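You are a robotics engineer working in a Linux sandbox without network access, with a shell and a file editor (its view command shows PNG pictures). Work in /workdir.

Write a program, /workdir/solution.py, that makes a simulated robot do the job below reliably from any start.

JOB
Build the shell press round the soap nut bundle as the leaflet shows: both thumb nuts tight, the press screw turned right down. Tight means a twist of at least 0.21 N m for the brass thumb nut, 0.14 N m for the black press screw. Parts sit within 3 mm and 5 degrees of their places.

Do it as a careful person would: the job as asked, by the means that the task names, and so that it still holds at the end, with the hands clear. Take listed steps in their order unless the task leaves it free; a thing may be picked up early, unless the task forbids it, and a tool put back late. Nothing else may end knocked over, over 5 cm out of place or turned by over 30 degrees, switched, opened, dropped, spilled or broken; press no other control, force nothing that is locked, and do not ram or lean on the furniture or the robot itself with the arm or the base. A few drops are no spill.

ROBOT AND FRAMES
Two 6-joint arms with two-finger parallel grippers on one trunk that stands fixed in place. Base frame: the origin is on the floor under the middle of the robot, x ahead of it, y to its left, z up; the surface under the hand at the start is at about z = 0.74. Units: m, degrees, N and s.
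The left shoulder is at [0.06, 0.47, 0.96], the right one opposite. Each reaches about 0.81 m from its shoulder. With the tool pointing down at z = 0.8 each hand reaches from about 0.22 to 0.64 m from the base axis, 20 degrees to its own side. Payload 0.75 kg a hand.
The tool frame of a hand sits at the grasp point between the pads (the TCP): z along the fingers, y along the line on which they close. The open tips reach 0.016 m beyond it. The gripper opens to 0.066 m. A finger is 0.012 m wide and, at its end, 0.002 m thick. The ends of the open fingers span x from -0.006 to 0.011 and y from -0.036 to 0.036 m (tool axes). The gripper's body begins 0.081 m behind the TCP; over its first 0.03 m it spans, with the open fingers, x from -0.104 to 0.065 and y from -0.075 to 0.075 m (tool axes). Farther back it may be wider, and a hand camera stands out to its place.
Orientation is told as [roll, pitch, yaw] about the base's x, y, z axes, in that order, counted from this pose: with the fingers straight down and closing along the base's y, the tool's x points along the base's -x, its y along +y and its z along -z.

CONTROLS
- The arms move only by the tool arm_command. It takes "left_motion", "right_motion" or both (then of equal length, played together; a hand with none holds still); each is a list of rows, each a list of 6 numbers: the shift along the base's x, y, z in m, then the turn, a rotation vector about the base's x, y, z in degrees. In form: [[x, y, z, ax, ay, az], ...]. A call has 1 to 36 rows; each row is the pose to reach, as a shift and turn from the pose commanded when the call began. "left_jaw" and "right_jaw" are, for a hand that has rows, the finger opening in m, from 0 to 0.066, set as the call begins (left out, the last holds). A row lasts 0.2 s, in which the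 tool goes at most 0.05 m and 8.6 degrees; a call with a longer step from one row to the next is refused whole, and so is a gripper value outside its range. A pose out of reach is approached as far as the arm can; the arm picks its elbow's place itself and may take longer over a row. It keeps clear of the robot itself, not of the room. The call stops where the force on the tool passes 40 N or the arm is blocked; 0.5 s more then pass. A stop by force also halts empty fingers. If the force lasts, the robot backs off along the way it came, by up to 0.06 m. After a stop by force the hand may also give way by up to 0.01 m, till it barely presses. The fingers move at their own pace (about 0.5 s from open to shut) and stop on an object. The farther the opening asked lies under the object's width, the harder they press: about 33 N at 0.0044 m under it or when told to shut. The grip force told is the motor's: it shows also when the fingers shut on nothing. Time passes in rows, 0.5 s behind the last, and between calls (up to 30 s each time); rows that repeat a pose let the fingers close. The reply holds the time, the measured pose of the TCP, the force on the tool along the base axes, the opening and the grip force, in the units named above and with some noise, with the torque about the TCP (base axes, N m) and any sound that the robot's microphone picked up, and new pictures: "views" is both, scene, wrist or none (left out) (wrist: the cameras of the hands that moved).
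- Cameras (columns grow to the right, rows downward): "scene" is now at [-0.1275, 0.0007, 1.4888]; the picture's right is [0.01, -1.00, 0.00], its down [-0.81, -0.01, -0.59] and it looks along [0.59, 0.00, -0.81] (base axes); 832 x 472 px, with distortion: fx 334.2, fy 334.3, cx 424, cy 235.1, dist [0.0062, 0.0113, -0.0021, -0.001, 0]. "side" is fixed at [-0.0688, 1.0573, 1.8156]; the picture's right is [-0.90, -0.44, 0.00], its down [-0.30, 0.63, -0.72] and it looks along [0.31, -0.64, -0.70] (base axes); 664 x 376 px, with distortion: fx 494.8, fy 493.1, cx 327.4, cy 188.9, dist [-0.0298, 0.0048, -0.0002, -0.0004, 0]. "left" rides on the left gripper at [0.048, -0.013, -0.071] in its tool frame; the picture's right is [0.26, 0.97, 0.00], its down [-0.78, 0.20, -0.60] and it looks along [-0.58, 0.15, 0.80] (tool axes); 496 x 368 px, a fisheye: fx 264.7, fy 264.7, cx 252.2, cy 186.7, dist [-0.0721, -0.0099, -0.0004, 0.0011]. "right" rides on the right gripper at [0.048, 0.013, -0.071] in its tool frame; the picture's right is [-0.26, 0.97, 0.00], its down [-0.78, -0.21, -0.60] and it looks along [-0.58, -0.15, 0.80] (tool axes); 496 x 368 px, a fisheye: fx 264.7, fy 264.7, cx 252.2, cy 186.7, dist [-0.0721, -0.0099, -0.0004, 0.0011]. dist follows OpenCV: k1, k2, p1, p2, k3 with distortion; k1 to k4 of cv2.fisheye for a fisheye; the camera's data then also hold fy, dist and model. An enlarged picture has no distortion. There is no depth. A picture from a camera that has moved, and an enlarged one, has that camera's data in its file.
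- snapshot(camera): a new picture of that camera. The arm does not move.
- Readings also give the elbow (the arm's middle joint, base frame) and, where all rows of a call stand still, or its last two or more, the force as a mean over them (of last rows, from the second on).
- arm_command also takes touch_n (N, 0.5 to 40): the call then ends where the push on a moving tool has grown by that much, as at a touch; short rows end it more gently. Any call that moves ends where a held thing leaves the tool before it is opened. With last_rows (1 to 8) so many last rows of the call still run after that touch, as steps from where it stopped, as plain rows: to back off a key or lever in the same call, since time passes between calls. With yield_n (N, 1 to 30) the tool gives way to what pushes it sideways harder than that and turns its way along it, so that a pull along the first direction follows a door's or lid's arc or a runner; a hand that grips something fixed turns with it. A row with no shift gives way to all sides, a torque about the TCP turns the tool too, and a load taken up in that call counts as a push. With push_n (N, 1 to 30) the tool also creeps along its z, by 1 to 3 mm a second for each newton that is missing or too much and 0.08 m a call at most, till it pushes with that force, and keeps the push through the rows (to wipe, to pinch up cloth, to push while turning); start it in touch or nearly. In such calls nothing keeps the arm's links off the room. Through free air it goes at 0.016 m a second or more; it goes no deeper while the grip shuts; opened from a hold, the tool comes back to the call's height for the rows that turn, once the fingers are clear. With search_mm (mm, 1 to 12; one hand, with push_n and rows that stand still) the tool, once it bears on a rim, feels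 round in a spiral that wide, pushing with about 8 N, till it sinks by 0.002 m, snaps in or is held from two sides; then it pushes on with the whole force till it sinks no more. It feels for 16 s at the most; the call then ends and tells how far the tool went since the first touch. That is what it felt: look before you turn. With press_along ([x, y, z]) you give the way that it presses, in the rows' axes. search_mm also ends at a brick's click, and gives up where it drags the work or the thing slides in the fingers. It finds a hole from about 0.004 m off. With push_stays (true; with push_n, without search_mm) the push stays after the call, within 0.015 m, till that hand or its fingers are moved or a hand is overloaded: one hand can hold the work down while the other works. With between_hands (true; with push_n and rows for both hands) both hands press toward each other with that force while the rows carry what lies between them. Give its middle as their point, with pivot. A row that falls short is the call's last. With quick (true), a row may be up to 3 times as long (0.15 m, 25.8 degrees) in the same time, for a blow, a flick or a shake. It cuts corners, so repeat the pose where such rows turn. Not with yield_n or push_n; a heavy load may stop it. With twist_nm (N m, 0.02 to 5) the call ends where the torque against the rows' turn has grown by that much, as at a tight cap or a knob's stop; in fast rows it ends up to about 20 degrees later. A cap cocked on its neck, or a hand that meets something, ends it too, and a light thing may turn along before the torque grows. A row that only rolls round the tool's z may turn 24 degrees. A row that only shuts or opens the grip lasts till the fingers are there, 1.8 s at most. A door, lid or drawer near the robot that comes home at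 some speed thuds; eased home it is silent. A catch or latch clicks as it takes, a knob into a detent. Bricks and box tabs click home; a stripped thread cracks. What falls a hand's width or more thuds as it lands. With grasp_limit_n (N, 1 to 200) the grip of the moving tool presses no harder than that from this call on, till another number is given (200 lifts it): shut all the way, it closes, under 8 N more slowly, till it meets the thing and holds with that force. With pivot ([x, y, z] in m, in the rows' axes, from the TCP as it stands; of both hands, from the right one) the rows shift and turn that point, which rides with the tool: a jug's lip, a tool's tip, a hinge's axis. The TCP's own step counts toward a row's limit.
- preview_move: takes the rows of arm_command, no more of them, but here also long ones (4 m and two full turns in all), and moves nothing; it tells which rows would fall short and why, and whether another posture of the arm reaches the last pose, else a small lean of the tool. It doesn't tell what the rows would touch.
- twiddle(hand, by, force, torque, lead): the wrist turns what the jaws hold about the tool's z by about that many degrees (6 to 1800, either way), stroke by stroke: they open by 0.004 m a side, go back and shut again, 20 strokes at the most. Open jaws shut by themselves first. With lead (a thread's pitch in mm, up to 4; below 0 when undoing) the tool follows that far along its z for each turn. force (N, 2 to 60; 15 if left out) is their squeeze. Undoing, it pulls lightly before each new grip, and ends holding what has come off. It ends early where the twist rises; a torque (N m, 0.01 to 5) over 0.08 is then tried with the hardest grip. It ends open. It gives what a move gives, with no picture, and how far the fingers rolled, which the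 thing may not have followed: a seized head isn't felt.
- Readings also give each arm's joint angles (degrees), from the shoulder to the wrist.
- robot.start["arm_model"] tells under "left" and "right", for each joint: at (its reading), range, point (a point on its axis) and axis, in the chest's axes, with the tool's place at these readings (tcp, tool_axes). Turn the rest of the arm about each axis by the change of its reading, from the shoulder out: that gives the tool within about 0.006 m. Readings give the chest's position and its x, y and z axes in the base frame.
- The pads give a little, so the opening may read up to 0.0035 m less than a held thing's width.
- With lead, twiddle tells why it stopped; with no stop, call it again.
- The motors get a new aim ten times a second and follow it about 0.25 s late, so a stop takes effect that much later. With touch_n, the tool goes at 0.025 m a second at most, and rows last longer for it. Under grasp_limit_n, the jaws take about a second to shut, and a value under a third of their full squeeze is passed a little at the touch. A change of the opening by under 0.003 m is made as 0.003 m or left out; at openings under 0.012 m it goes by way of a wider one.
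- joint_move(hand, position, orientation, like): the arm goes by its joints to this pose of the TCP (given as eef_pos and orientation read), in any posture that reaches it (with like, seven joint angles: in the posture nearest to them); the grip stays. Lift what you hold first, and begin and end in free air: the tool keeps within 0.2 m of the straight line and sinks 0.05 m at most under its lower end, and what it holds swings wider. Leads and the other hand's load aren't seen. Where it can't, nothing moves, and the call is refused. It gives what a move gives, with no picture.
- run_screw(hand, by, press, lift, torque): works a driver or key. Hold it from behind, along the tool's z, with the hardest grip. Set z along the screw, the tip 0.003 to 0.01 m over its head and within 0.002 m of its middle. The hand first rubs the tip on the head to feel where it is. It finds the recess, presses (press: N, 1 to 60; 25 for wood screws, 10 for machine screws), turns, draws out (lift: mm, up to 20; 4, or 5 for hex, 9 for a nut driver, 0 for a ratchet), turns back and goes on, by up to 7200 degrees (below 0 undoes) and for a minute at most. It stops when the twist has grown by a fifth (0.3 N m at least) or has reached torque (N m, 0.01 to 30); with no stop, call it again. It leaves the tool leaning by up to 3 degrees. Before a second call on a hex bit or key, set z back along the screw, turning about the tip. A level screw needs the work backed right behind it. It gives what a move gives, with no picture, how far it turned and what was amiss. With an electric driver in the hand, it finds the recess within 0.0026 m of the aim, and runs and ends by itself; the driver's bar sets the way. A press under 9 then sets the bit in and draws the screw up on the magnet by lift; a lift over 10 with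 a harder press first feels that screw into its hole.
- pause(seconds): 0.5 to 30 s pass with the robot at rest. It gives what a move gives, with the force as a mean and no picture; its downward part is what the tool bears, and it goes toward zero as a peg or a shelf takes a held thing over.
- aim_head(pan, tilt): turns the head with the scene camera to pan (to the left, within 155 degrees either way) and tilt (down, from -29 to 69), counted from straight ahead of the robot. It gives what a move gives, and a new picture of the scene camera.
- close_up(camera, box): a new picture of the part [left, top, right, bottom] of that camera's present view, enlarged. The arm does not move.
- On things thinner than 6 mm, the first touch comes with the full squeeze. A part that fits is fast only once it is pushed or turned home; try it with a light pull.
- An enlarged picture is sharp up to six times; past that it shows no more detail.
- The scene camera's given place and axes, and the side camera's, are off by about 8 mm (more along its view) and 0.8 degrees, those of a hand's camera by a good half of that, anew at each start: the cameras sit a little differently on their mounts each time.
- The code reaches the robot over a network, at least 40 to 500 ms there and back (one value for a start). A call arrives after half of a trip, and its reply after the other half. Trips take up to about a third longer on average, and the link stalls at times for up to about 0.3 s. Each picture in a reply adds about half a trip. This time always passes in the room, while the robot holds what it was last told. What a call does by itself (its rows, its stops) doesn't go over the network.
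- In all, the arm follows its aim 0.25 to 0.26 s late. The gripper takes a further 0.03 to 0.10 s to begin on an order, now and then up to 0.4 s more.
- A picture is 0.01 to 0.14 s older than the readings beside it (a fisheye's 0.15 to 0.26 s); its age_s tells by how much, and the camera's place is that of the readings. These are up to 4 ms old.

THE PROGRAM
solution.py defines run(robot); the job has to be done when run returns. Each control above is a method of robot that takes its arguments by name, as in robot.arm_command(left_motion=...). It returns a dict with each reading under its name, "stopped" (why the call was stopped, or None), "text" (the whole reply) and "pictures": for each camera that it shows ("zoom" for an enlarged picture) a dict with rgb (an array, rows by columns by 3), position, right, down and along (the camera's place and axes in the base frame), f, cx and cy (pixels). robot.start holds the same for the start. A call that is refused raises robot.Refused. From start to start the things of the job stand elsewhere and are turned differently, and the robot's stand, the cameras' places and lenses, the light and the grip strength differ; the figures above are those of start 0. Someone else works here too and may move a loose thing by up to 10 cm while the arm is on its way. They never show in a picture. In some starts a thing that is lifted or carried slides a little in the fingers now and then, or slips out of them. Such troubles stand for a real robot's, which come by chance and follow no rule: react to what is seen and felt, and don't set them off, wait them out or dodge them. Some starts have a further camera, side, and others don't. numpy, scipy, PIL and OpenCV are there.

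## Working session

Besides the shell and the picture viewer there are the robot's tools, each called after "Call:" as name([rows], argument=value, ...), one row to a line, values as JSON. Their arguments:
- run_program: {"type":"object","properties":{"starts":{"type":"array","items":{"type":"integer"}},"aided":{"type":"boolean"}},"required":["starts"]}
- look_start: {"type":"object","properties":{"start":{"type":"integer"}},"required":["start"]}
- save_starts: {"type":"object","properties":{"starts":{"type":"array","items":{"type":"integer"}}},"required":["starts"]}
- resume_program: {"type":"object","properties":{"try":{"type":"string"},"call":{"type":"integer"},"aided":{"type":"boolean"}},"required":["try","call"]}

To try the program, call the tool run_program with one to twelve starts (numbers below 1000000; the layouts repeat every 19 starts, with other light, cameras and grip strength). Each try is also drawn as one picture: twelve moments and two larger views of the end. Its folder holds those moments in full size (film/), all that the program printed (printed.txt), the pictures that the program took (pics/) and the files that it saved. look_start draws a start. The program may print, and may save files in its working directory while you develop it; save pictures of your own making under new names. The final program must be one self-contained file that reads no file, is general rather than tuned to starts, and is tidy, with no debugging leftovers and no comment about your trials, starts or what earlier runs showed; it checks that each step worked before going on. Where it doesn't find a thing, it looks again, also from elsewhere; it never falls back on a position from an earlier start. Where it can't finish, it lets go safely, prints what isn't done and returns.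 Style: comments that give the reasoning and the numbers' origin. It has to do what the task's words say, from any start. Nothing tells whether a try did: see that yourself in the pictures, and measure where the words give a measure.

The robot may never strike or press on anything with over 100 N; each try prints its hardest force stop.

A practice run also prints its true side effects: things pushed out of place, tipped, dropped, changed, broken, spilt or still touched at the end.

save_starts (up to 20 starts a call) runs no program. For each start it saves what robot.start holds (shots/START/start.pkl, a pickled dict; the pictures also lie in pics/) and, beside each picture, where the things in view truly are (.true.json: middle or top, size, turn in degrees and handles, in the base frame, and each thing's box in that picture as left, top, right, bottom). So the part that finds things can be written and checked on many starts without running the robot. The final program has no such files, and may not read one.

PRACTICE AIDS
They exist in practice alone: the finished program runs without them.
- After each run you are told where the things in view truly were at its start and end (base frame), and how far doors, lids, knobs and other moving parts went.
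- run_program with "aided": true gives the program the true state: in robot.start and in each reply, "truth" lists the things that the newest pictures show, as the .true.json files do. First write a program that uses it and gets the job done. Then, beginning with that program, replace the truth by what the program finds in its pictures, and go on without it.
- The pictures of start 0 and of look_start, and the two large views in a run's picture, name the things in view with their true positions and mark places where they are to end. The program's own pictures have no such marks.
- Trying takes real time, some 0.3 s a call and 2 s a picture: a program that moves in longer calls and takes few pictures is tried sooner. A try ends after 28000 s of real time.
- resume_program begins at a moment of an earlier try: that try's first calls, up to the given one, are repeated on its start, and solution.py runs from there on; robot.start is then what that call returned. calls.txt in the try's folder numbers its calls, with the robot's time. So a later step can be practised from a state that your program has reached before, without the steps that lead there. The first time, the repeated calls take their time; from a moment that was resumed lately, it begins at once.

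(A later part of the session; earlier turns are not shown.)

Call:
run_program(starts=[19,20,26,37,21,22,23,24,25,27,29,38], aided=true)

```text
start 19: the program ran to its end; ended at 1325 s after 553 calls; force stops 0; side effects: none; picture: runs/040_start19/film.png
truly, at the start (base frame, m): red press frame middle [0.507, -0.031, 0.823], turned -78.0 degrees; drip cup middle [0.596, 0.12, 0.77], turned -92.0 degrees; black sieve plate middle [0.599, 0.269, 0.756], turned 139.0 degrees; press basket middle [0.506, 0.124, 0.772], turned -92.0 degrees; brown soap nut bundle middle [0.525, 0.282, 0.76], turned 97.0 degrees; wooden ram middle [0.499, 0.196, 0.763], turned 120.0 degrees; red press bridge middle [0.44, -0.285, 0.761], turned 76.0 degrees; brass thumb nut middle [0.544, -0.175, 0.755], turned -169.0 degrees; brass thumb nut middle [0.517, -0.289, 0.755], turned 112.0 degrees; black press screw middle [0.591, -0.23, 0.773], turned -92.0 degrees; teal parts board middle [0.519, -0.027, 0.755], turned -92.0 degrees; shell press leaflet middle [0.796, -0.102, 0.873], turned -92.0 degrees
truly, at the end (base frame, m): red press frame middle [0.264, -0.032, 0.815], turned -88.0 degrees; drip cup middle [0.264, -0.032, 0.778], turned -112.0 degrees; black sieve plate middle [0.263, -0.032, 0.802], turned 102.0 degrees; press basket middle [0.264, -0.032, 0.828], turned -111.0 degrees; brown soap nut bundle middle [0.263, -0.031, 0.819], turned -32.0 degrees; wooden ram middle [0.264, -0.032, 0.849], turned 82.0 degrees; red press bridge middle [0.264, -0.032, 0.876], turned 93.0 degrees; brass thumb nut middle [0.267, -0.098, 0.888], turned -108.0 degrees; brass thumb nut middle [0.261, 0.034, 0.888], turned 135.0 degrees; black press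 screw middle [0.264, -0.032, 0.89], turned -86.0 degrees; teal t-shirt middle [0.51, 0.543, 0.772], its own corners (two of the hem, then the upper outer ends) [[0.515, 0.464, 0.741], [0.507, 0.536, 0.741], [0.609, 0.593, 0.741], [0.434, 0.488, 0.741]], the middle of its top edge [0.533, 0.627, 0.745], 20% lying open
fitted 9 real 2920 s

start 20: the program ran to its end; ended at 1778 s after 744 calls; force stops 0; side effects: none; picture: runs/040_start20/film.png
truly, at the start (base frame, m): red press frame middle [0.527, 0.073, 0.823], turned 164.0 degrees; drip cup middle [0.644, 0.196, 0.77], turned -79.0 degrees; black sieve plate middle [0.563, 0.323, 0.756], turned -97.0 degrees; press basket middle [0.518, 0.187, 0.772], turned -91.0 degrees; brown soap nut bundle middle [0.502, 0.257, 0.763], turned 74.0 degrees; wooden ram middle [0.434, 0.198, 0.763], turned 96.0 degrees; red press bridge middle [0.413, -0.135, 0.761], turned 75.0 degrees; brass thumb nut middle [0.53, -0.109, 0.755], turned -118.0 degrees; brass thumb nut middle [0.573, -0.24, 0.755], turned 105.0 degrees; black press screw middle [0.609, -0.166, 0.773], turned -91.0 degrees; teal parts board middle [0.534, 0.036, 0.755], turned -91.0 degrees
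truly, at the end (base frame, m): red press frame middle [0.269, -0.031, 0.815], turned -89.0 degrees; drip cup middle [0.269, -0.032, 0.778], turned 93.0 degrees; black sieve plate middle [0.268, -0.032, 0.802], turned -146.0 degrees; press basket middle [0.268, -0.032, 0.828], turned -121.0 degrees; brown soap nut bundle middle [0.267, -0.032, 0.819], turned 35.0 degrees; wooden ram middle [0.267, -0.032, 0.849], turned 77.0 degrees; red press bridge middle [0.268, -0.031, 0.876], turned 91.0 degrees; brass thumb nut middle [0.267, 0.035, 0.888], turned -96.0 degrees; brass thumb nut middle [0.27, -0.097, 0.888], turned 128.0 degrees; black press screw middle [0.268, -0.031, 0.89], turned -62.0 degrees; teal t-shirt middle [0.511, 0.593, 0.772], its own corners (two of the hem, then the upper outer ends) [[0.515, 0.514, 0.741], [0.507, 0.586, 0.741], [0.609, 0.642, 0.741], [0.434, 0.538, 0.741]], the middle of its top edge [0.534, 0.677, 0.745], 20% lying open
fitted 9 real 3897 s

start 26: the program ran to its end; ended at 1593 s after 708 calls; force stops 0; side effects: none; picture: runs/040_start26/film.png
truly, at the start (base frame, m): red press frame middle [0.511, 0.004, 0.823], turned -25.0 degrees; drip cup middle [0.621, 0.169, 0.77], turned 84.0 degrees; black sieve plate middle [0.629, 0.307, 0.756], turned 168.0 degrees; press basket middle [0.512, 0.236, 0.772], turned 118.0 degrees; brown soap nut bundle middle [0.545, 0.335, 0.759], turned -57.0 degrees; wooden ram middle [0.409, 0.242, 0.763], turned -18.0 degrees; red press bridge middle [0.445, -0.18, 0.765], turned -90.0 degrees; brass thumb nut middle [0.525, -0.14, 0.755], turned -90.0 degrees; brass thumb nut middle [0.549, -0.225, 0.755], turned 115.0 degrees; black press screw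 middle [0.61, -0.18, 0.773], turned -90.0 degrees; teal parts board middle [0.53, 0.02, 0.755], turned -90.0 degrees
truly, at the end (base frame, m): red press frame middle [0.274, -0.026, 0.815], turned -89.0 degrees; drip cup middle [0.274, -0.026, 0.778], turned 84.0 degrees; black sieve plate middle [0.274, -0.027, 0.802], turned 98.0 degrees; press basket middle [0.273, -0.027, 0.828], turned 77.0 degrees; brown soap nut bundle middle [0.273, -0.026, 0.819], turned 134.0 degrees; wooden ram middle [0.274, -0.027, 0.849], turned -47.0 degrees; red press bridge middle [0.274, -0.026, 0.876], turned -90.0 degrees; brass thumb nut middle [0.273, 0.04, 0.888], turned -82.0 degrees; brass thumb nut middle [0.275, -0.092, 0.888], turned 127.0 degrees; black press screw middle [0.274, -0.026, 0.89], turned -54.0 degrees; teal t-shirt middle [0.511, 0.593, 0.772], its own corners (two of the hem, then the upper outer ends) [[0.515, 0.514, 0.741], [0.507, 0.586, 0.741], [0.609, 0.642, 0.741], [0.434, 0.538, 0.741]], the middle of its top edge [0.534, 0.677, 0.745], 20% lying open
fitted 9 real 3588 s

start 37: the program ran to its end; ended at 1562 s after 638 calls; force stops 0; side effects: none; picture: runs/040_start37/film.png
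truly, at the start (base frame, m): red press frame middle [0.531, -0.025, 0.823], turned -95.0 degrees; drip cup middle [0.621, -0.111, 0.77], turned -179.0 degrees; black sieve plate middle [0.586, 0.208, 0.756], turned 4.0 degrees; press basket middle [0.616, 0.1, 0.772], turned 86.0 degrees; brown soap nut bundle middle [0.479, 0.135, 0.763], turned 174.0 degrees; wooden ram middle [0.419, 0.159, 0.763], turned 11.0 degrees; red press bridge middle [0.342, -0.228, 0.754], turned -61.0 degrees; brass thumb nut middle [0.496, -0.182, 0.755], turned -95.0 degrees; brass thumb nut middle [0.5, -0.329, 0.752], turned 51.0 degrees; black press screw middle [0.559, -0.235, 0.773], turned 28.0 degrees; teal parts board middle [0.516, -0.024, 0.755], turned -95.0 degrees
truly, at the end (base frame, m): red press frame middle [0.26, -0.041, 0.815], turned -92.0 degrees; drip cup middle [0.261, -0.042, 0.778], turned -42.0 degrees; black sieve plate middle [0.26, -0.042, 0.802], turned -36.0 degrees; press basket middle [0.26, -0.042, 0.828], turned 75.0 degrees; brown soap nut bundle middle [0.259, -0.041, 0.819], turned 143.0 degrees; wooden ram middle [0.261, -0.041, 0.849], turned -21.0 degrees; red press bridge middle [0.26, -0.042, 0.876], turned -92.0 degrees; brass thumb nut middle [0.263, 0.025, 0.888], turned -97.0 degrees; brass thumb nut middle [0.258, -0.107, 0.888], turned -176.0 degrees; black press screw middle [0.26, -0.042, 0.89], turned 60.0 degrees; teal t-shirt middle [0.511, 0.543, 0.772], its own corners (two of the hem, then the upper outer ends) [[0.515, 0.464, 0.741], [0.507, 0.536, 0.741], [0.609, 0.592, 0.741], [0.434, 0.488, 0.741]], the middle of its top edge [0.534, 0.627, 0.745], 20% lying open
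fitted 9 real 3532 s

start 21: the program ran to its end; ended at 1227 s after 523 calls; force stops 0; side effects: none; picture: runs/040_start21/film.png
truly, at the start (base frame, m): red press frame middle [0.504, -0.041, 0.823], turned -149.0 degrees; drip cup middle [0.6, 0.12, 0.77], turned -90.0 degrees; black sieve plate middle [0.607, 0.268, 0.756], turned -10.0 degrees; press basket middle [0.519, 0.145, 0.772], turned 18.0 degrees; brown soap nut bundle middle [0.522, 0.267, 0.763], turned 172.0 degrees; wooden ram middle [0.392, 0.136, 0.763], turned -123.0 degrees; red press bridge middle [0.404, -0.196, 0.761], turned 173.0 degrees; brass thumb nut middle [0.525, -0.19, 0.755], turned -90.0 degrees; brass thumb nut middle [0.544, -0.324, 0.755], turned 159.0 degrees; black press screw middle [0.623, -0.22, 0.773], turned -73.0 degrees; teal parts board middle [0.53, -0.03, 0.755], turned -90.0 degrees
truly, at the end (base frame, m): red press frame middle [0.266, -0.029, 0.815], turned -90.0 degrees; drip cup middle [0.266, -0.029, 0.778], turned -110.0 degrees; black sieve plate middle [0.266, -0.029, 0.802], turned -80.0 degrees; press basket middle [0.266, -0.029, 0.828], turned -23.0 degrees; brown soap nut bundle middle [0.267, -0.028, 0.819], turned 131.0 degrees; wooden ram middle [0.266, -0.029, 0.849], turned -146.0 degrees; red press bridge middle [0.266, -0.029, 0.876], turned -90.0 degrees; brass thumb nut middle [0.266, -0.095, 0.888], turned -73.0 degrees; brass thumb nut middle [0.267, 0.037, 0.888], turned -176.0 degrees; black press screw middle [0.266, -0.029, 0.89], turned -65.0 degrees; teal t-shirt middle [0.511, 0.543, 0.772], its own corners (two of the hem, then the upper outer ends) [[0.515, 0.464, 0.741], [0.507, 0.536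, 0.741], [0.609, 0.592, 0.741], [0.434, 0.488, 0.741]], the middle of its top edge [0.534, 0.627, 0.745], 20% lying open
fitted 9 real 2685 s

start 22: the program ran to its end; ended at 1376 s after 595 calls; force stops 0; side effects: none; picture: runs/040_start22/film.png
truly, at the start (base frame, m): red press frame middle [0.499, -0.025, 0.823], turned -171.0 degrees; drip cup middle [0.648, -0.057, 0.77], turned 127.0 degrees; black sieve plate middle [0.552, 0.204, 0.756], turned 50.0 degrees; press basket middle [0.591, 0.105, 0.772], turned 67.0 degrees; brown soap nut bundle middle [0.445, 0.119, 0.763], turned -15.0 degrees; wooden ram middle [0.411, 0.21, 0.763], turned 48.0 degrees; red press bridge middle [0.395, -0.186, 0.755], turned -52.0 degrees; brass thumb nut middle [0.552, -0.168, 0.755], turned 125.0 degrees; brass thumb nut middle [0.508, -0.301, 0.755], turned 38.0 degrees; black press screw middle [0.61, -0.23, 0.773], turned -90.0 degrees; teal parts board middle [0.53, -0.03, 0.755], turned -90.0 degrees
truly, at the end (base frame, m): red press frame middle [0.261, -0.053, 0.815], turned -96.0 degrees; drip cup middle [0.261, -0.053, 0.778], turned 61.0 degrees; black sieve plate middle [0.261, -0.053, 0.802], turned 6.0 degrees; press basket middle [0.261, -0.053, 0.828], turned 41.0 degrees; brown soap nut bundle middle [0.26, -0.053, 0.819], turned -38.0 degrees; wooden ram middle [0.262, -0.053, 0.849], turned 7.0 degrees; red press bridge middle [0.261, -0.053, 0.876], turned 84.0 degrees; brass thumb nut middle [0.253, -0.119, 0.888], turned 151.0 degrees; brass thumb nut middle [0.268, 0.012, 0.888], turned 69.0 degrees; black press screw middle [0.261, -0.053, 0.89], turned -102.0 degrees; teal t-shirt middle [0.511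, 0.543, 0.772], its own corners (two of the hem, then the upper outer ends) [[0.515, 0.464, 0.741], [0.507, 0.536, 0.741], [0.609, 0.592, 0.741], [0.434, 0.488, 0.741]], the middle of its top edge [0.534, 0.627, 0.745], 20% lying open
fitted 9 real 2929 s

start 23: the program ran to its end; ended at 1592 s after 634 calls; force stops 0; side effects: none; picture: runs/040_start23/film.png
truly, at the start (base frame, m): red press frame middle [0.516, -0.091, 0.823], turned -91.0 degrees; drip cup middle [0.622, -0.085, 0.77], turned -77.0 degrees; black sieve plate middle [0.575, 0.148, 0.756], turned -91.0 degrees; press basket middle [0.497, 0.047, 0.772], turned -58.0 degrees; brown soap nut bundle middle [0.485, 0.15, 0.763], turned -91.0 degrees; wooden ram middle [0.649, 0.197, 0.763], turned 159.0 degrees; red press bridge middle [0.394, -0.305, 0.76], turned -2.0 degrees; brass thumb nut middle [0.506, -0.215, 0.755], turned 63.0 degrees; brass thumb nut middle [0.516, -0.348, 0.755], turned 88.0 degrees; black press screw middle [0.596, -0.242, 0.773], turned -29.0 degrees; teal parts board middle [0.501, -0.091, 0.755], turned -91.0 degrees
truly, at the end (base frame, m): red press frame middle [0.269, -0.032, 0.815], turned -89.0 degrees; drip cup middle [0.269, -0.032, 0.778], turned 74.0 degrees; black sieve plate middle [0.269, -0.033, 0.802], turned -120.0 degrees; press basket middle [0.27, -0.033, 0.828], turned -69.0 degrees; brown soap nut bundle middle [0.269, -0.032, 0.819], turned -125.0 degrees; wooden ram middle [0.27, -0.034, 0.849], turned 101.0 degrees; red press bridge middle [0.268, -0.032, 0.876], turned -89.0 degrees; brass thumb nut middle [0.267, 0.034, 0.888], turned 83.0 degrees; brass thumb nut middle [0.27, -0.098, 0.888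], turned 114.0 degrees; black press screw middle [0.268, -0.032, 0.89], turned -122.0 degrees; teal t-shirt middle [0.511, 0.493, 0.772], its own corners (two of the hem, then the upper outer ends) [[0.515, 0.414, 0.741], [0.507, 0.486, 0.741], [0.609, 0.542, 0.741], [0.434, 0.438, 0.741]], the middle of its top edge [0.534, 0.577, 0.745], 20% lying open
fitted 9 real 3452 s

start 24: the program ran to its end; ended at 1597 s after 653 calls; force stops 0; side effects: none; picture: runs/040_start24/film.png
truly, at the start (base frame, m): red press frame middle [0.541, 0.016, 0.823], turned -90.0 degrees; drip cup middle [0.645, 0.164, 0.77], turned -5.0 degrees; black sieve plate middle [0.597, 0.255, 0.756], turned -90.0 degrees; press basket middle [0.507, 0.166, 0.772], turned -90.0 degrees; brown soap nut bundle middle [0.517, 0.304, 0.763], turned 98.0 degrees; wooden ram middle [0.679, 0.314, 0.761], turned -123.0 degrees; red press bridge middle [0.374, -0.157, 0.758], turned -173.0 degrees; brass thumb nut middle [0.517, -0.107, 0.755], turned -28.0 degrees; brass thumb nut middle [0.407, -0.225, 0.755], turned -111.0 degrees; black press screw middle [0.59, -0.14, 0.773], turned -119.0 degrees; teal parts board middle [0.526, 0.016, 0.755], turned -90.0 degrees; teal t-shirt middle [0.51, 0.593, 0.772], its own corners (two of the hem, then the upper outer ends) [[0.515, 0.514, 0.741], [0.507, 0.586, 0.741], [0.609, 0.643, 0.741], [0.434, 0.538, 0.741]], the middle of its top edge [0.533, 0.677, 0.745], 20% lying open
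truly, at the end (base frame, m): red press frame middle [0.264, -0.028, 0.815], turned -90.0 degrees; drip cup middle [0.265, -0.027, 0.778], turned 133.0 degrees; black sieve plate middle [0.264, -0.027, 0.802], turned -121.0 degrees; press basket middle [0.265, -0.027, 0.828], turned -122.0 degrees; brown soap nut bundle middle [0.265, -0.025, 0.819], turned 52.0 degrees; wooden ram middle [0.265, -0.027, 0.849], turned -153.0 degrees; red press bridge middle [0.264, -0.028, 0.876], turned -91.0 degrees; brass thumb nut middle [0.264, 0.038, 0.888], turned -13.0 degrees; brass thumb nut middle [0.264, -0.094, 0.888], turned -95.0 degrees; black press screw middle [0.264, -0.028, 0.89], turned -83.0 degrees; teal t-shirt middle [0.51, 0.593, 0.772], its own corners (two of the hem, then the upper outer ends) [[0.515, 0.514, 0.741], [0.507, 0.586, 0.741], [0.609, 0.643, 0.741], [0.434, 0.538, 0.741]], the middle of its top edge [0.533, 0.677, 0.745], 20% lying open
fitted 9 real 3644 s

start 25: the program ran to its end; ended at 1256 s after 538 calls; force stops 0; side effects: none; picture: runs/040_start25/film.png
truly, at the start (base frame, m): red press frame middle [0.539, -0.074, 0.823], turned -89.0 degrees; drip cup middle [0.644, 0.005, 0.77], turned 26.0 degrees; black sieve plate middle [0.589, 0.221, 0.756], turned -67.0 degrees; press basket middle [0.521, 0.073, 0.772], turned 4.0 degrees; brown soap nut bundle middle [0.445, 0.123, 0.763], turned -62.0 degrees; wooden ram middle [0.37, 0.112, 0.761], turned -91.0 degrees; red press bridge middle [0.496, -0.381, 0.754], turned 166.0 degrees; brass thumb nut middle [0.532, -0.223, 0.755], turned -40.0 degrees; brass thumb nut middle [0.542, -0.304, 0.755], turned 34.0 degrees; black press screw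 middle [0.606, -0.273, 0.773], turned -89.0 degrees; teal parts board middle [0.524, -0.074, 0.755], turned -89.0 degrees
truly, at the end (base frame, m): red press frame middle [0.255, -0.05, 0.815], turned -90.0 degrees; drip cup middle [0.255, -0.05, 0.778], turned 125.0 degrees; black sieve plate middle [0.255, -0.049, 0.802], turned -117.0 degrees; press basket middle [0.255, -0.049, 0.828], turned -18.0 degrees; brown soap nut bundle middle [0.256, -0.049, 0.819], turned -94.0 degrees; wooden ram middle [0.255, -0.05, 0.849], turned -79.0 degrees; red press bridge middle [0.254, -0.049, 0.876], turned -90.0 degrees; brass thumb nut middle [0.255, -0.116, 0.888], turned -11.0 degrees; brass thumb nut middle [0.255, 0.016, 0.888], turned 55.0 degrees; black press screw middle [0.254, -0.049, 0.89], turned -80.0 degrees; teal t-shirt middle [0.511, 0.493, 0.772], its own corners (two of the hem, then the upper outer ends) [[0.515, 0.414, 0.741], [0.507, 0.486, 0.741], [0.609, 0.543, 0.741], [0.434, 0.438, 0.741]], the middle of its top edge [0.533, 0.577, 0.745], 20% lying open
fitted 9 real 2684 s

start 27: the program did not end by itself; ended at 9 s after 11 calls; force stops 0; side effects: none; picture: runs/040_start27/film.png
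truly, at the start (base frame, m): red press frame middle [0.581, 0.017, 0.823], turned 8.0 degrees; drip cup middle [0.625, 0.143, 0.77], turned -89.0 degrees; black sieve plate middle [0.407, 0.184, 0.756], turned -121.0 degrees; press basket middle [0.507, 0.141, 0.772], turned -88.0 degrees; brown soap nut bundle middle [0.563, 0.229, 0.763], turned 58.0 degrees; wooden ram middle [0.681, 0.28, 0.76], turned -86.0 degrees; red press bridge middle [0.414, -0.175, 0.761], turned -55.0 degrees; brass thumb nut middle [0.512, -0.158, 0.755], turned 102.0 degrees; brass thumb nut middle [0.475, -0.305, 0.755], turned 65.0 degrees; black press screw middle [0.617, -0.206, 0.773], turned -88.0 degrees; teal parts board middle [0.532, -0.008, 0.755], turned -88.0 degrees
truly, at the end (base frame, m): red press frame middle [0.581, 0.017, 0.823], turned 8.0 degrees; drip cup middle [0.625, 0.143, 0.77], turned -89.0 degrees; black sieve plate middle [0.407, 0.184, 0.756], turned -121.0 degrees; press basket middle [0.507, 0.141, 0.772], turned -88.0 degrees; brown soap nut bundle middle [0.563, 0.229, 0.763], turned 58.0 degrees; wooden ram middle [0.681, 0.28, 0.76], turned -86.0 degrees; red press bridge middle [0.414, -0.175, 0.761], turned -55.0 degrees; brass thumb nut middle [0.512, -0.158, 0.755], turned 102.0 degrees; brass thumb nut middle [0.475, -0.305, 0.755], turned 65.0 degrees; black press screw middle [0.617, -0.206, 0.773], turned -88.0 degrees; teal t-shirt middle [0.511, 0.543, 0.772], its own corners (two of the hem, then the upper outer ends) [[0.515, 0.464, 0.741], [0.507, 0.536, 0.741], [0.609, 0.592, 0.741], [0.434, 0.488, 0.741]], the middle of its top edge [0.534, 0.627, 0.745], 20% lying open

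start 29: the program ran to its end; ended at 2206 s after 918 calls; force stops 0; side effects: none; picture: runs/040_start29/film.png
truly, at the start (base frame, m): red press frame middle [0.574, -0.113, 0.823], turned -20.0 degrees; drip cup middle [0.607, 0.089, 0.77], turned -51.0 degrees; black sieve plate middle [0.616, 0.188, 0.756], turned -80.0 degrees; press basket middle [0.503, 0.074, 0.772], turned -89.0 degrees; brown soap nut bundle middle [0.384, 0.159, 0.763], turned -97.0 degrees; wooden ram middle [0.43, 0.069, 0.763], turned -48.0 degrees; red press bridge middle [0.388, -0.231, 0.755], turned 72.0 degrees; brass thumb nut middle [0.535, -0.232, 0.755], turned -160.0 degrees; brass thumb nut middle [0.589, -0.332, 0.755], turned -171.0 degrees; black press screw middle [0.607, -0.275, 0.773], turned -89.0 degrees; teal parts board middle [0.525, -0.076, 0.755], turned -89.0 degrees
truly, at the end (base frame, m): red press frame middle [0.262, -0.029, 0.815], turned -84.0 degrees; drip cup middle [0.262, -0.029, 0.778], turned -54.0 degrees; black sieve plate middle [0.262, -0.029, 0.802], turned -43.0 degrees; press basket middle [0.262, -0.028, 0.828], turned -103.0 degrees; brown soap nut bundle middle [0.262, -0.029, 0.819], turned -119.0 degrees; wooden ram middle [0.262, -0.028, 0.849], turned -71.0 degrees; red press bridge middle [0.262, -0.028, 0.876], turned 96.0 degrees; brass thumb nut middle [0.255, 0.037, 0.888], turned -137.0 degrees; brass thumb nut middle [0.269, -0.094, 0.888], turned 177.0 degrees; black press screw middle [0.262, -0.028, 0.89], turned -81.0 degrees; teal t-shirt middle [0.511, 0.493, 0.772], its own corners (two of the hem, then the upper outer ends) [[0.515, 0.414, 0.741], [0.507, 0.486, 0.741], [0.609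, 0.543, 0.741], [0.434, 0.438, 0.741]], the middle of its top edge [0.533, 0.577, 0.745], 20% lying open
fitted 9 real 4332 s

start 38: the program ran to its end; ended at 997 s after 496 calls; force stops 0; side effects: none; picture: runs/040_start38/film.png
truly, at the start (base frame, m): red press frame middle [0.507, -0.031, 0.823], turned -78.0 degrees; drip cup middle [0.596, 0.12, 0.77], turned -92.0 degrees; black sieve plate middle [0.599, 0.269, 0.756], turned 139.0 degrees; press basket middle [0.506, 0.124, 0.772], turned -92.0 degrees; brown soap nut bundle middle [0.525, 0.282, 0.76], turned 97.0 degrees; wooden ram middle [0.499, 0.196, 0.763], turned 120.0 degrees; red press bridge middle [0.44, -0.286, 0.761], turned 76.0 degrees; brass thumb nut middle [0.544, -0.175, 0.755], turned -169.0 degrees; brass thumb nut middle [0.517, -0.289, 0.755], turned 112.0 degrees; black press screw middle [0.591, -0.23, 0.773], turned -92.0 degrees; teal parts board middle [0.519, -0.027, 0.755], turned -92.0 degrees
truly, at the end (base frame, m): red press frame middle [0.26, -0.033, 0.815], turned -89.0 degrees; drip cup middle [0.261, -0.033, 0.778], turned -112.0 degrees; black sieve plate middle [0.261, -0.033, 0.802], turned 99.0 degrees; press basket middle [0.26, -0.033, 0.828], turned -102.0 degrees; brown soap nut bundle middle [0.261, -0.033, 0.819], turned -38.0 degrees; wooden ram middle [0.261, -0.034, 0.849], turned 81.0 degrees; red press bridge middle [0.26, -0.033, 0.876], turned 91.0 degrees; brass thumb nut middle [0.259, 0.033, 0.888], turned -96.0 degrees; brass thumb nut middle [0.261, -0.099, 0.888], turned 140.0 degrees; black press screw middle [0.26, -0.033, 0.89], turned -89.0 degrees; teal t-shirt middle [0.511, 0.543, 0.772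], its own corners (two of the hem, then the upper outer ends) [[0.515, 0.464, 0.741], [0.507, 0.536, 0.741], [0.609, 0.592, 0.741], [0.434, 0.488, 0.741]], the middle of its top edge [0.534, 0.627, 0.745], 20% lying open
fitted 9 real 2315 s
```

```bash
cd /workdir; ls -la runs/040_start27; cat runs/040_start27/printed.txt | tail -20; cut -c1-400 runs/040_start27/log.txt; tail -3 runs/040_start27/calls.txt | cut -c1-200
```

```text
total 4072
drwxr-xr-x  5 agent agent    4096 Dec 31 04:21 .
drwxr-xr-x 87 agent agent    4096 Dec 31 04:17 ..
-rw-r--r--  1 agent agent     193 Jan  1  1970 calls.txt
drwxr-xr-x  2 agent agent    4096 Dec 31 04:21 film
-rw-r--r--  1 agent agent  979519 Jan  1  1970 film.png
-rw-r--r--  1 agent agent     430 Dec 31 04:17 log.txt
drwxr-xr-x  2 agent agent    4096 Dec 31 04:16 looks
drwxr-xr-x  2 agent agent    4096 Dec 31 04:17 pics
-rw-r--r--  1 agent agent       0 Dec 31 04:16 printed.txt
-rw-r--r--  1 agent agent  124538 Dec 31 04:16 solution.py
-rw-r--r--  1 agent agent 3029237 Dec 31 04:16 start.pkl
  1    1    joint_m  l [ 315.4  159.3 1072.8] o65.9 F[0 0 2] w[ 0 96 50] 
  2    2    joint_m  r [ 268.4 -107.2 1072.9] o65.9 F[0 0 1] w[ 0 98 60] 
  3    6    arm_com  l [ 249.   500.7 1049.3] o44.9 F[3 2 2] w[ 0 91 -9] r [ 248.7 -499.2 1048.8] o44.9 F[ 4 -1  1] w[ 0 91 -9] 
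  4    6 MOUNT left [-0.2  1.9  2.3 -0.2  0.1 -0. ]
  5    6 MOUNT right [  8.6   1.6 -10.   -0.4   0.4   0.2]
  6    8    aim_hea  
  7    9    pause  
9 9.0 s close_up
10 9.2 s close_up
11 9.4 s close_up
```

```bash
cd /workdir && grep "SETBACK\|END" runs/040*/log.txt | cut -c10-150 | sed 's/log.txt://; s/a move ended early: stopped in//'
```

```text
start19/553 1325 END fitted 9 real 2920 s cpu 153
start20/744 1778 END fitted 9 real 3897 s cpu 210
start21/523 1227 END fitted 9 real 2685 s cpu 147
start22/595 1376 END fitted 9 real 2929 s cpu 158
start23/634 1592 END fitted 9 real 3452 s cpu 170
start24/ 36   66 !! SETBACK in send :  row 5 (right hand): the held thing left the tool; the commanded 
start24/ 63  153 !! SETBACK in send :  row 3 (right hand): the held thing left the tool; the commanded 
start24/ 93  246 !! SETBACK in send :  row 2 (right hand): the held thing left the tool; the commanded 
start24/653 1597 END fitted 9 real 3644 s cpu 200
start25/ 58  139 !! SETBACK in send : a move ended early: right hand out of reach, approached as far as the arm can
start25/243  586 !! SETBACK in send :  row 6 (right hand): the held thing left the tool; the commanded 
start25/538 1256 END fitted 9 real 2684 s cpu 145
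start26/708 1593 END fitted 9 real 3588 s cpu 161
start29/268  715 !! SETBACK in send :  row 6 (left hand): the held thing left the tool; the commanded p
start29/600 1374 !! SETBACK in roll : a turn ended early: stopped in row 2 (left hand): the held thing left the tool; the commanded p
start29/918 2206 END fitted 9 real 4332 s cpu 205
start37/126  334 !! SETBACK in look : the basket is not where it was
start37/638 1562 END fitted 9 real 3532 s cpu 164
start38/496  996 END fitted 9 real 2315 s cpu 152
```

```bash
cd /workdir && wc -l src/*.py && ls runs/040_start27 runs/040_start27/pics | head -50 && cat runs/040_start27/log.txt | tail -20 && cat rl.py && cat tmp/t41.py && free -m
```

```text
   215 src/arm.py
   373 src/cell.py
   159 src/eyes.py
   254 src/find.py
   215 src/fit.py
   342 src/geom.py
   456 src/job.py
   136 src/kin.py
   101 src/parts.py
  2251 total
runs/040_start27:
calls.txt
film
film.png
log.txt
looks
pics
printed.txt
solution.py
start.pkl

runs/040_start27/pics:
000_left.json
000_left.png
000_right.json
000_right.png
000_scene.json
000_scene.png
000_side.json
000_side.png
005_zoom.json
005_zoom.png
006_zoom.json
006_zoom.png
007_scene.json
007_scene.png
009_zoom.json
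009_zoom.png
010_zoom.json
010_zoom.png
011_zoom.json
011_zoom.png
012_zoom.json
012_zoom.png
  1    1    joint_m  l [ 315.4  159.3 1072.8] o65.9 F[0 0 2] w[ 0 96 50] 
  2    2    joint_m  r [ 268.4 -107.2 1072.9] o65.9 F[0 0 1] w[ 0 98 60] 
  3    6    arm_com  l [ 249.   500.7 1049.3] o44.9 F[3 2 2] w[ 0 91 -9] r [ 248.7 -499.2 1048.8] o44.9 F[ 4 -1  1] w[ 0 91 -9] 
  4    6 MOUNT left [-0.2  1.9  2.3 -0.2  0.1 -0. ]
  5    6 MOUNT right [  8.6   1.6 -10.   -0.4   0.4   0.2]
  6    8    aim_hea  
  7    9    pause  
# replay helpers: load(run, n) -> J with the state before look n and the pictures of that look
import sys,os,pickle,glob,numpy as np,cv2
sys.path.insert(0,'/workdir'); from devlib import *
G={}
for n in 'geom parts fit find kin arm cell eyes job'.split(): exec(compile(open('/workdir/src/%s.py'%n).read(),n,'exec'),G)
w=open('/workdir/exp/wrap.py').read()
G["_N"]=[0]
exec(w[w.index('def _ps('):w.index('def _hook(')],G); exec(w[w.index('def _overlay('):w.index('def _look_before(')],G)
globals().update({k:v for k,v in G.items() if not k.startswith('__')})
ps,overlay=G['_ps'],G['_overlay']; U=np.repeat([MM,DEG],3)
class Replay:
    def __init__(s,start,pics): s.start,s.pics=start,list(pics)
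    def snapshot(s,camera): return {'pictures':{camera:s.pics.pop(0)}}
    def close_up(s,camera,box): return {'pictures':{'zoom':s.pics.pop(0)}}
def rundir(run): return sorted(glob.glob('/workdir/runs/%s*'%run))[0]
def start_of(d):
    f=d+'/start.pkl'; return pickle.load(open(f,'rb'))
def load(run,n):
    d=rundir(run); st,arm,focus,pics=pickle.load(open(d+'/looks/%03d.pkl'%n,'rb'))
    J=Job(Replay(start_of(d),pics)); G['_restore'](J,st); c=J.cell
    arm=[a for a in J.arms if a.name==arm][0]
    return J,arm,(None if focus is None else ([c.board,c.frame]+c.parts)[focus]),pics
def load_survey(run,n):
    d=rundir(run); st,pics=pickle.load(open(d+'/looks/%03d_survey.pkl'%n,'rb'))
    J=Job(Replay(start_of(d),pics)); G['_restore'](J,st); return J,pics
def load_ck(run,n):
    d=rundir(run); J=Job(Replay(start_of(d),[])); G['_restore'](J,pickle.load(open(d+'/ck_%03d.pkl'%n,'rb'))); return J
# replay logged surveys with the present sources: args run:n
from rl import *
import time
for a in sys.argv[1:]:
    run,n=a.split(':'); n=int(n); J,pics=load_survey(run,n); c=J.cell
    if J.eyes.head_pose is None:
        J.motion.robot.aim_head=lambda **k: {'pictures':{'scene':J.motion.robot.start['pictures']['scene']}}; J.motion.robot.pause=lambda **k:{}
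    t=time.time(); J.eyes.survey()
    print(run,n,'%.0fs'%(time.time()-t),' | '.join(b.name[:3]+(ps(b) if getattr(b,'found',1) else ' MISSING') for b in [c.frame]+c.parts if not getattr(b,'fitted',0)).replace('  ',' '))
               total        used        free      shared  buff/cache   available
Mem:            3984         331        3699          13         154        3652
Swap:              0           0           0
```

```bash
cd /workdir && cat src/eyes.py
```

```text
# ----------------------------------------------------------------------------
# Seeing
# ----------------------------------------------------------------------------

class Eyes:
    """Keeps the cell's picture of the world true, with the head camera and the hands' cameras.

    A shape in its right pose has a support of 0.8 to 0.95, and in a wrong one seldom more than 0.5.
    """

    def __init__(self, motion, cell):
        self.motion, self.cell = motion, cell
        self.head = self.head_pose = None
        self.mirages = []

    def close_up(self, camera, box):
        return self.motion.call('close_up', camera=camera, box=[int(v) for v in box])['pictures']['zoom']

    def calibrate(self, arm):
        """Finds where the camera sits on the hand, from the outline of the fingers."""
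        views = [(Picture(self.close_up(arm.name, (120, 70, 390, 290))), arm.camera)]
        fit = Fit(views, arm.fingers, {arm.camera: freedom(5, 0.45)}, []).search().refine(4)
        if fit.support() < 0.5:
            fit.undo()
            raise Setback('the %s camera does not show its fingers' % arm.name)

    def survey(self):
        """Looks over the table with the head camera; both hands must be out of its way."""
        cell, first = self.cell, self.head_pose is None
        if first:
            self.head = self.motion.call('aim_head', pan=0, tilt=54)['pictures']['scene']
            self.motion.call('pause', seconds=0.5)
        # Four overlapping close-ups cover the work area at 2.7 times the camera's own resolution.
        middles = [np.array([self.head['cx'], self.head['cy']]) + self.head['f'] * np.array(at)
                   for at in itertools.product((-0.3, 0.3), (-0.14, 0.19))]
        half = self.head['f'] * np.array([0.31, 0.176])
        tiles = [self.close_up('scene', (*(middle - half), *(middle + half))) for middle in middles]
        survey = Survey(mosaic(tiles), self.mirages)
        if first:
            if not survey.find_board(cell.board):
                raise Setback('the parts board is not in sight')
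        else:
            survey.camera.pose = self.head_pose
            survey.find_board_again(cell.board)
        scenery = cell.standing()
        if not first and fit_part(survey.view_of(cell.frame), cell.frame, scenery, 6, 2, 4) > 0.6:
            survey.strike_out(cell.frame)
        elif survey.find([cell.frame], [cell.board]):
            raise Setback('the frame is not in sight')
        self.head_pose = survey.camera.pose
        for part in scenery[2:]:
            # What sits on the frame is partly hidden in it, and is better known from close by.
            if part.placed and not (part.fitted or part.captive):
                before = part.local
                if fit_part(survey.view_of(part), part, scenery, 3, 6, 10) < 0.5:
                    part.lose()
                else:
                    part.local = before
            elif not part.placed and fit_part(survey.view_of(part), part, scenery, 3, 6, 10) < 0.72:
                part.lose()
        self.find_the_rest(survey)

    def survey_from(self, arm):
        """Looks for the missing parts with a hand's camera, in the part of its picture above the fingers."""
        self.look(arm)
        survey = Survey(Picture(self.close_up(arm.name, (50, 20, 450, 250))), self.mirages, arm.camera)
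        survey.strike_out_edges(self.cell.board)
        survey.strike_out(self.cell.frame)
        self.find_the_rest(survey)

    def find_the_rest(self, survey):
        cell = self.cell
        # The part whose turn it is may have been dropped onto its seat.
        for part in [part for part in cell.parts if not part.fitted][:1]:
            if part.strayed and not part.found:
                part.pose = cell.seat(part, part.stays)
                support = fit_part(survey.view_of(part), part, cell.standing() + [part], 3, 8, 3)
                part.found = support - survey.discredit(part) > 0.62
        known = cell.standing()
        for part in known[2:]:
            survey.strike_out(part)
        wanted = [part for part in cell.parts if not part.found]
        missing = survey.find(wanted, known)
        for part in wanted:
            part.found = part not in missing

    def look(self, arm, focus=None):
        """Finds where the hand truly is among the things in view, and what it holds or is about to take."""
        cell = self.cell
        picture = Picture(self.motion.call('snapshot', camera=arm.name)['pictures'][arm.name])
        views = [(picture, arm.camera)]
        landmarks, doubt = cell.standing(), arm.error.doubt(arm.read)
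        steady = [body for body in landmarks if body is not focus or body.parent is None]
        Fit(views, steady, {arm.hand: doubt}, cell.scenery()).search().refine()
        subject = focus or arm.held
        if subject:
            middle = apply(inv(arm.camera.pose), subject.middle)
            half = np.clip(1.2 * subject.shape.radius / np.linalg.norm(middle) * picture.focal[0], 60, 130)
            centre = np.clip(picture.project(middle), half, picture.size - half)
            views.append((Picture(self.close_up(arm.name, (*(centre - half), *(centre + half)))), arm.camera))
        if arm.held:
            self.find_in_hand(arm, views[-1:])
        if focus:
            self.find_focus(focus, views[-1:])
        # At last everything at once, as the head camera left each thing a millimetre or so off. The heights
        # of the frame and of what is fitted to it are known, and they keep the hand's height from drifting.
        free = {arm.hand: doubt, cell.frame: freedom((1, 1, 0), (0, 0, 0.7))}
        for part in landmarks[2:]:
            if part.parent is None:
                free[part] = freedom((1, 1, 0.3), (0, 0, 0 if part.shape.round else 0.7))
            elif not part.fitted:
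                free[part] = freedom((1, 1, 2))
            elif part.has_play:
                free[part] = freedom((0.4, 0.4, 0))
        fit = Fit(views, landmarks, free, cell.scenery())
        fit.covariance *= 0.3 ** 2
        if fit.refine().support() < 0.45:
            fit.undo()
            raise Setback('the %s camera does not show what it should' % arm.name)
        arm.error.learn(arm.read, arm.hand.pose, doubt @ np.linalg.inv(fit.information[:6, :6]) @ doubt.T)

    def find_focus(self, body, views):
        before, scenery = body.local, self.cell.scenery()
        if body is self.cell.frame:
            support = fit_part(views, body, scenery, 4, 2, 6)
        elif body.parent is None:
            support = fit_part(views, body, scenery, 4, 8, 6)
            if body.strayed and body.any_turn:
                support = turn_over(views, body, scenery)
            body.strayed &= support < 0.6
        else:
            spin = {'bridge': 1, 'screw': 20}.get(body.name, 0)
            free = freedom((1.5, 1.5, 2), (3, 3, spin), body.pose[:3, :3], body.middle - body.position)
            Fit(views, [body], {body: free}, scenery).search().refine()
            support = support_of(views, body, scenery)
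        if support < 0.6:
            body.local = before
            if body is not self.cell.frame and body.strayed:
                self.mirages.append(body.middle)
            raise Setback('the %s is not where it was' % body.name)

    def find_in_hand(self, arm, views):
        """A part mostly sits as it was taken, but it may have slid along the pads or swung between them."""
        part, pad, scenery = arm.held, apply(arm.hand.pose, PAD), self.cell.scenery()
        offers, before = [(0.45, None)], part.local
        for loose in (1, 3, 6):
            part.local = before
            free = freedom((1.2 * loose, 0.7, 1.2 * loose), (1.5, 2.5 * loose, 1.5), arm.hand.pose[:3, :3],
                           pad - part.position)
            Fit(views, [part], {part: free}, scenery).search().refine()
            offers.append((support_of(views, part, scenery) - 0.015 * loose, part.local))
            if offers[-1][0] > 0.8:
                break
        best = max(offers, key=lambda offer: offer[0])[1]
        part.local = before if best is None else best
        if best is None:
            raise Setback('the %s does not show in the hand' % part.name)
```

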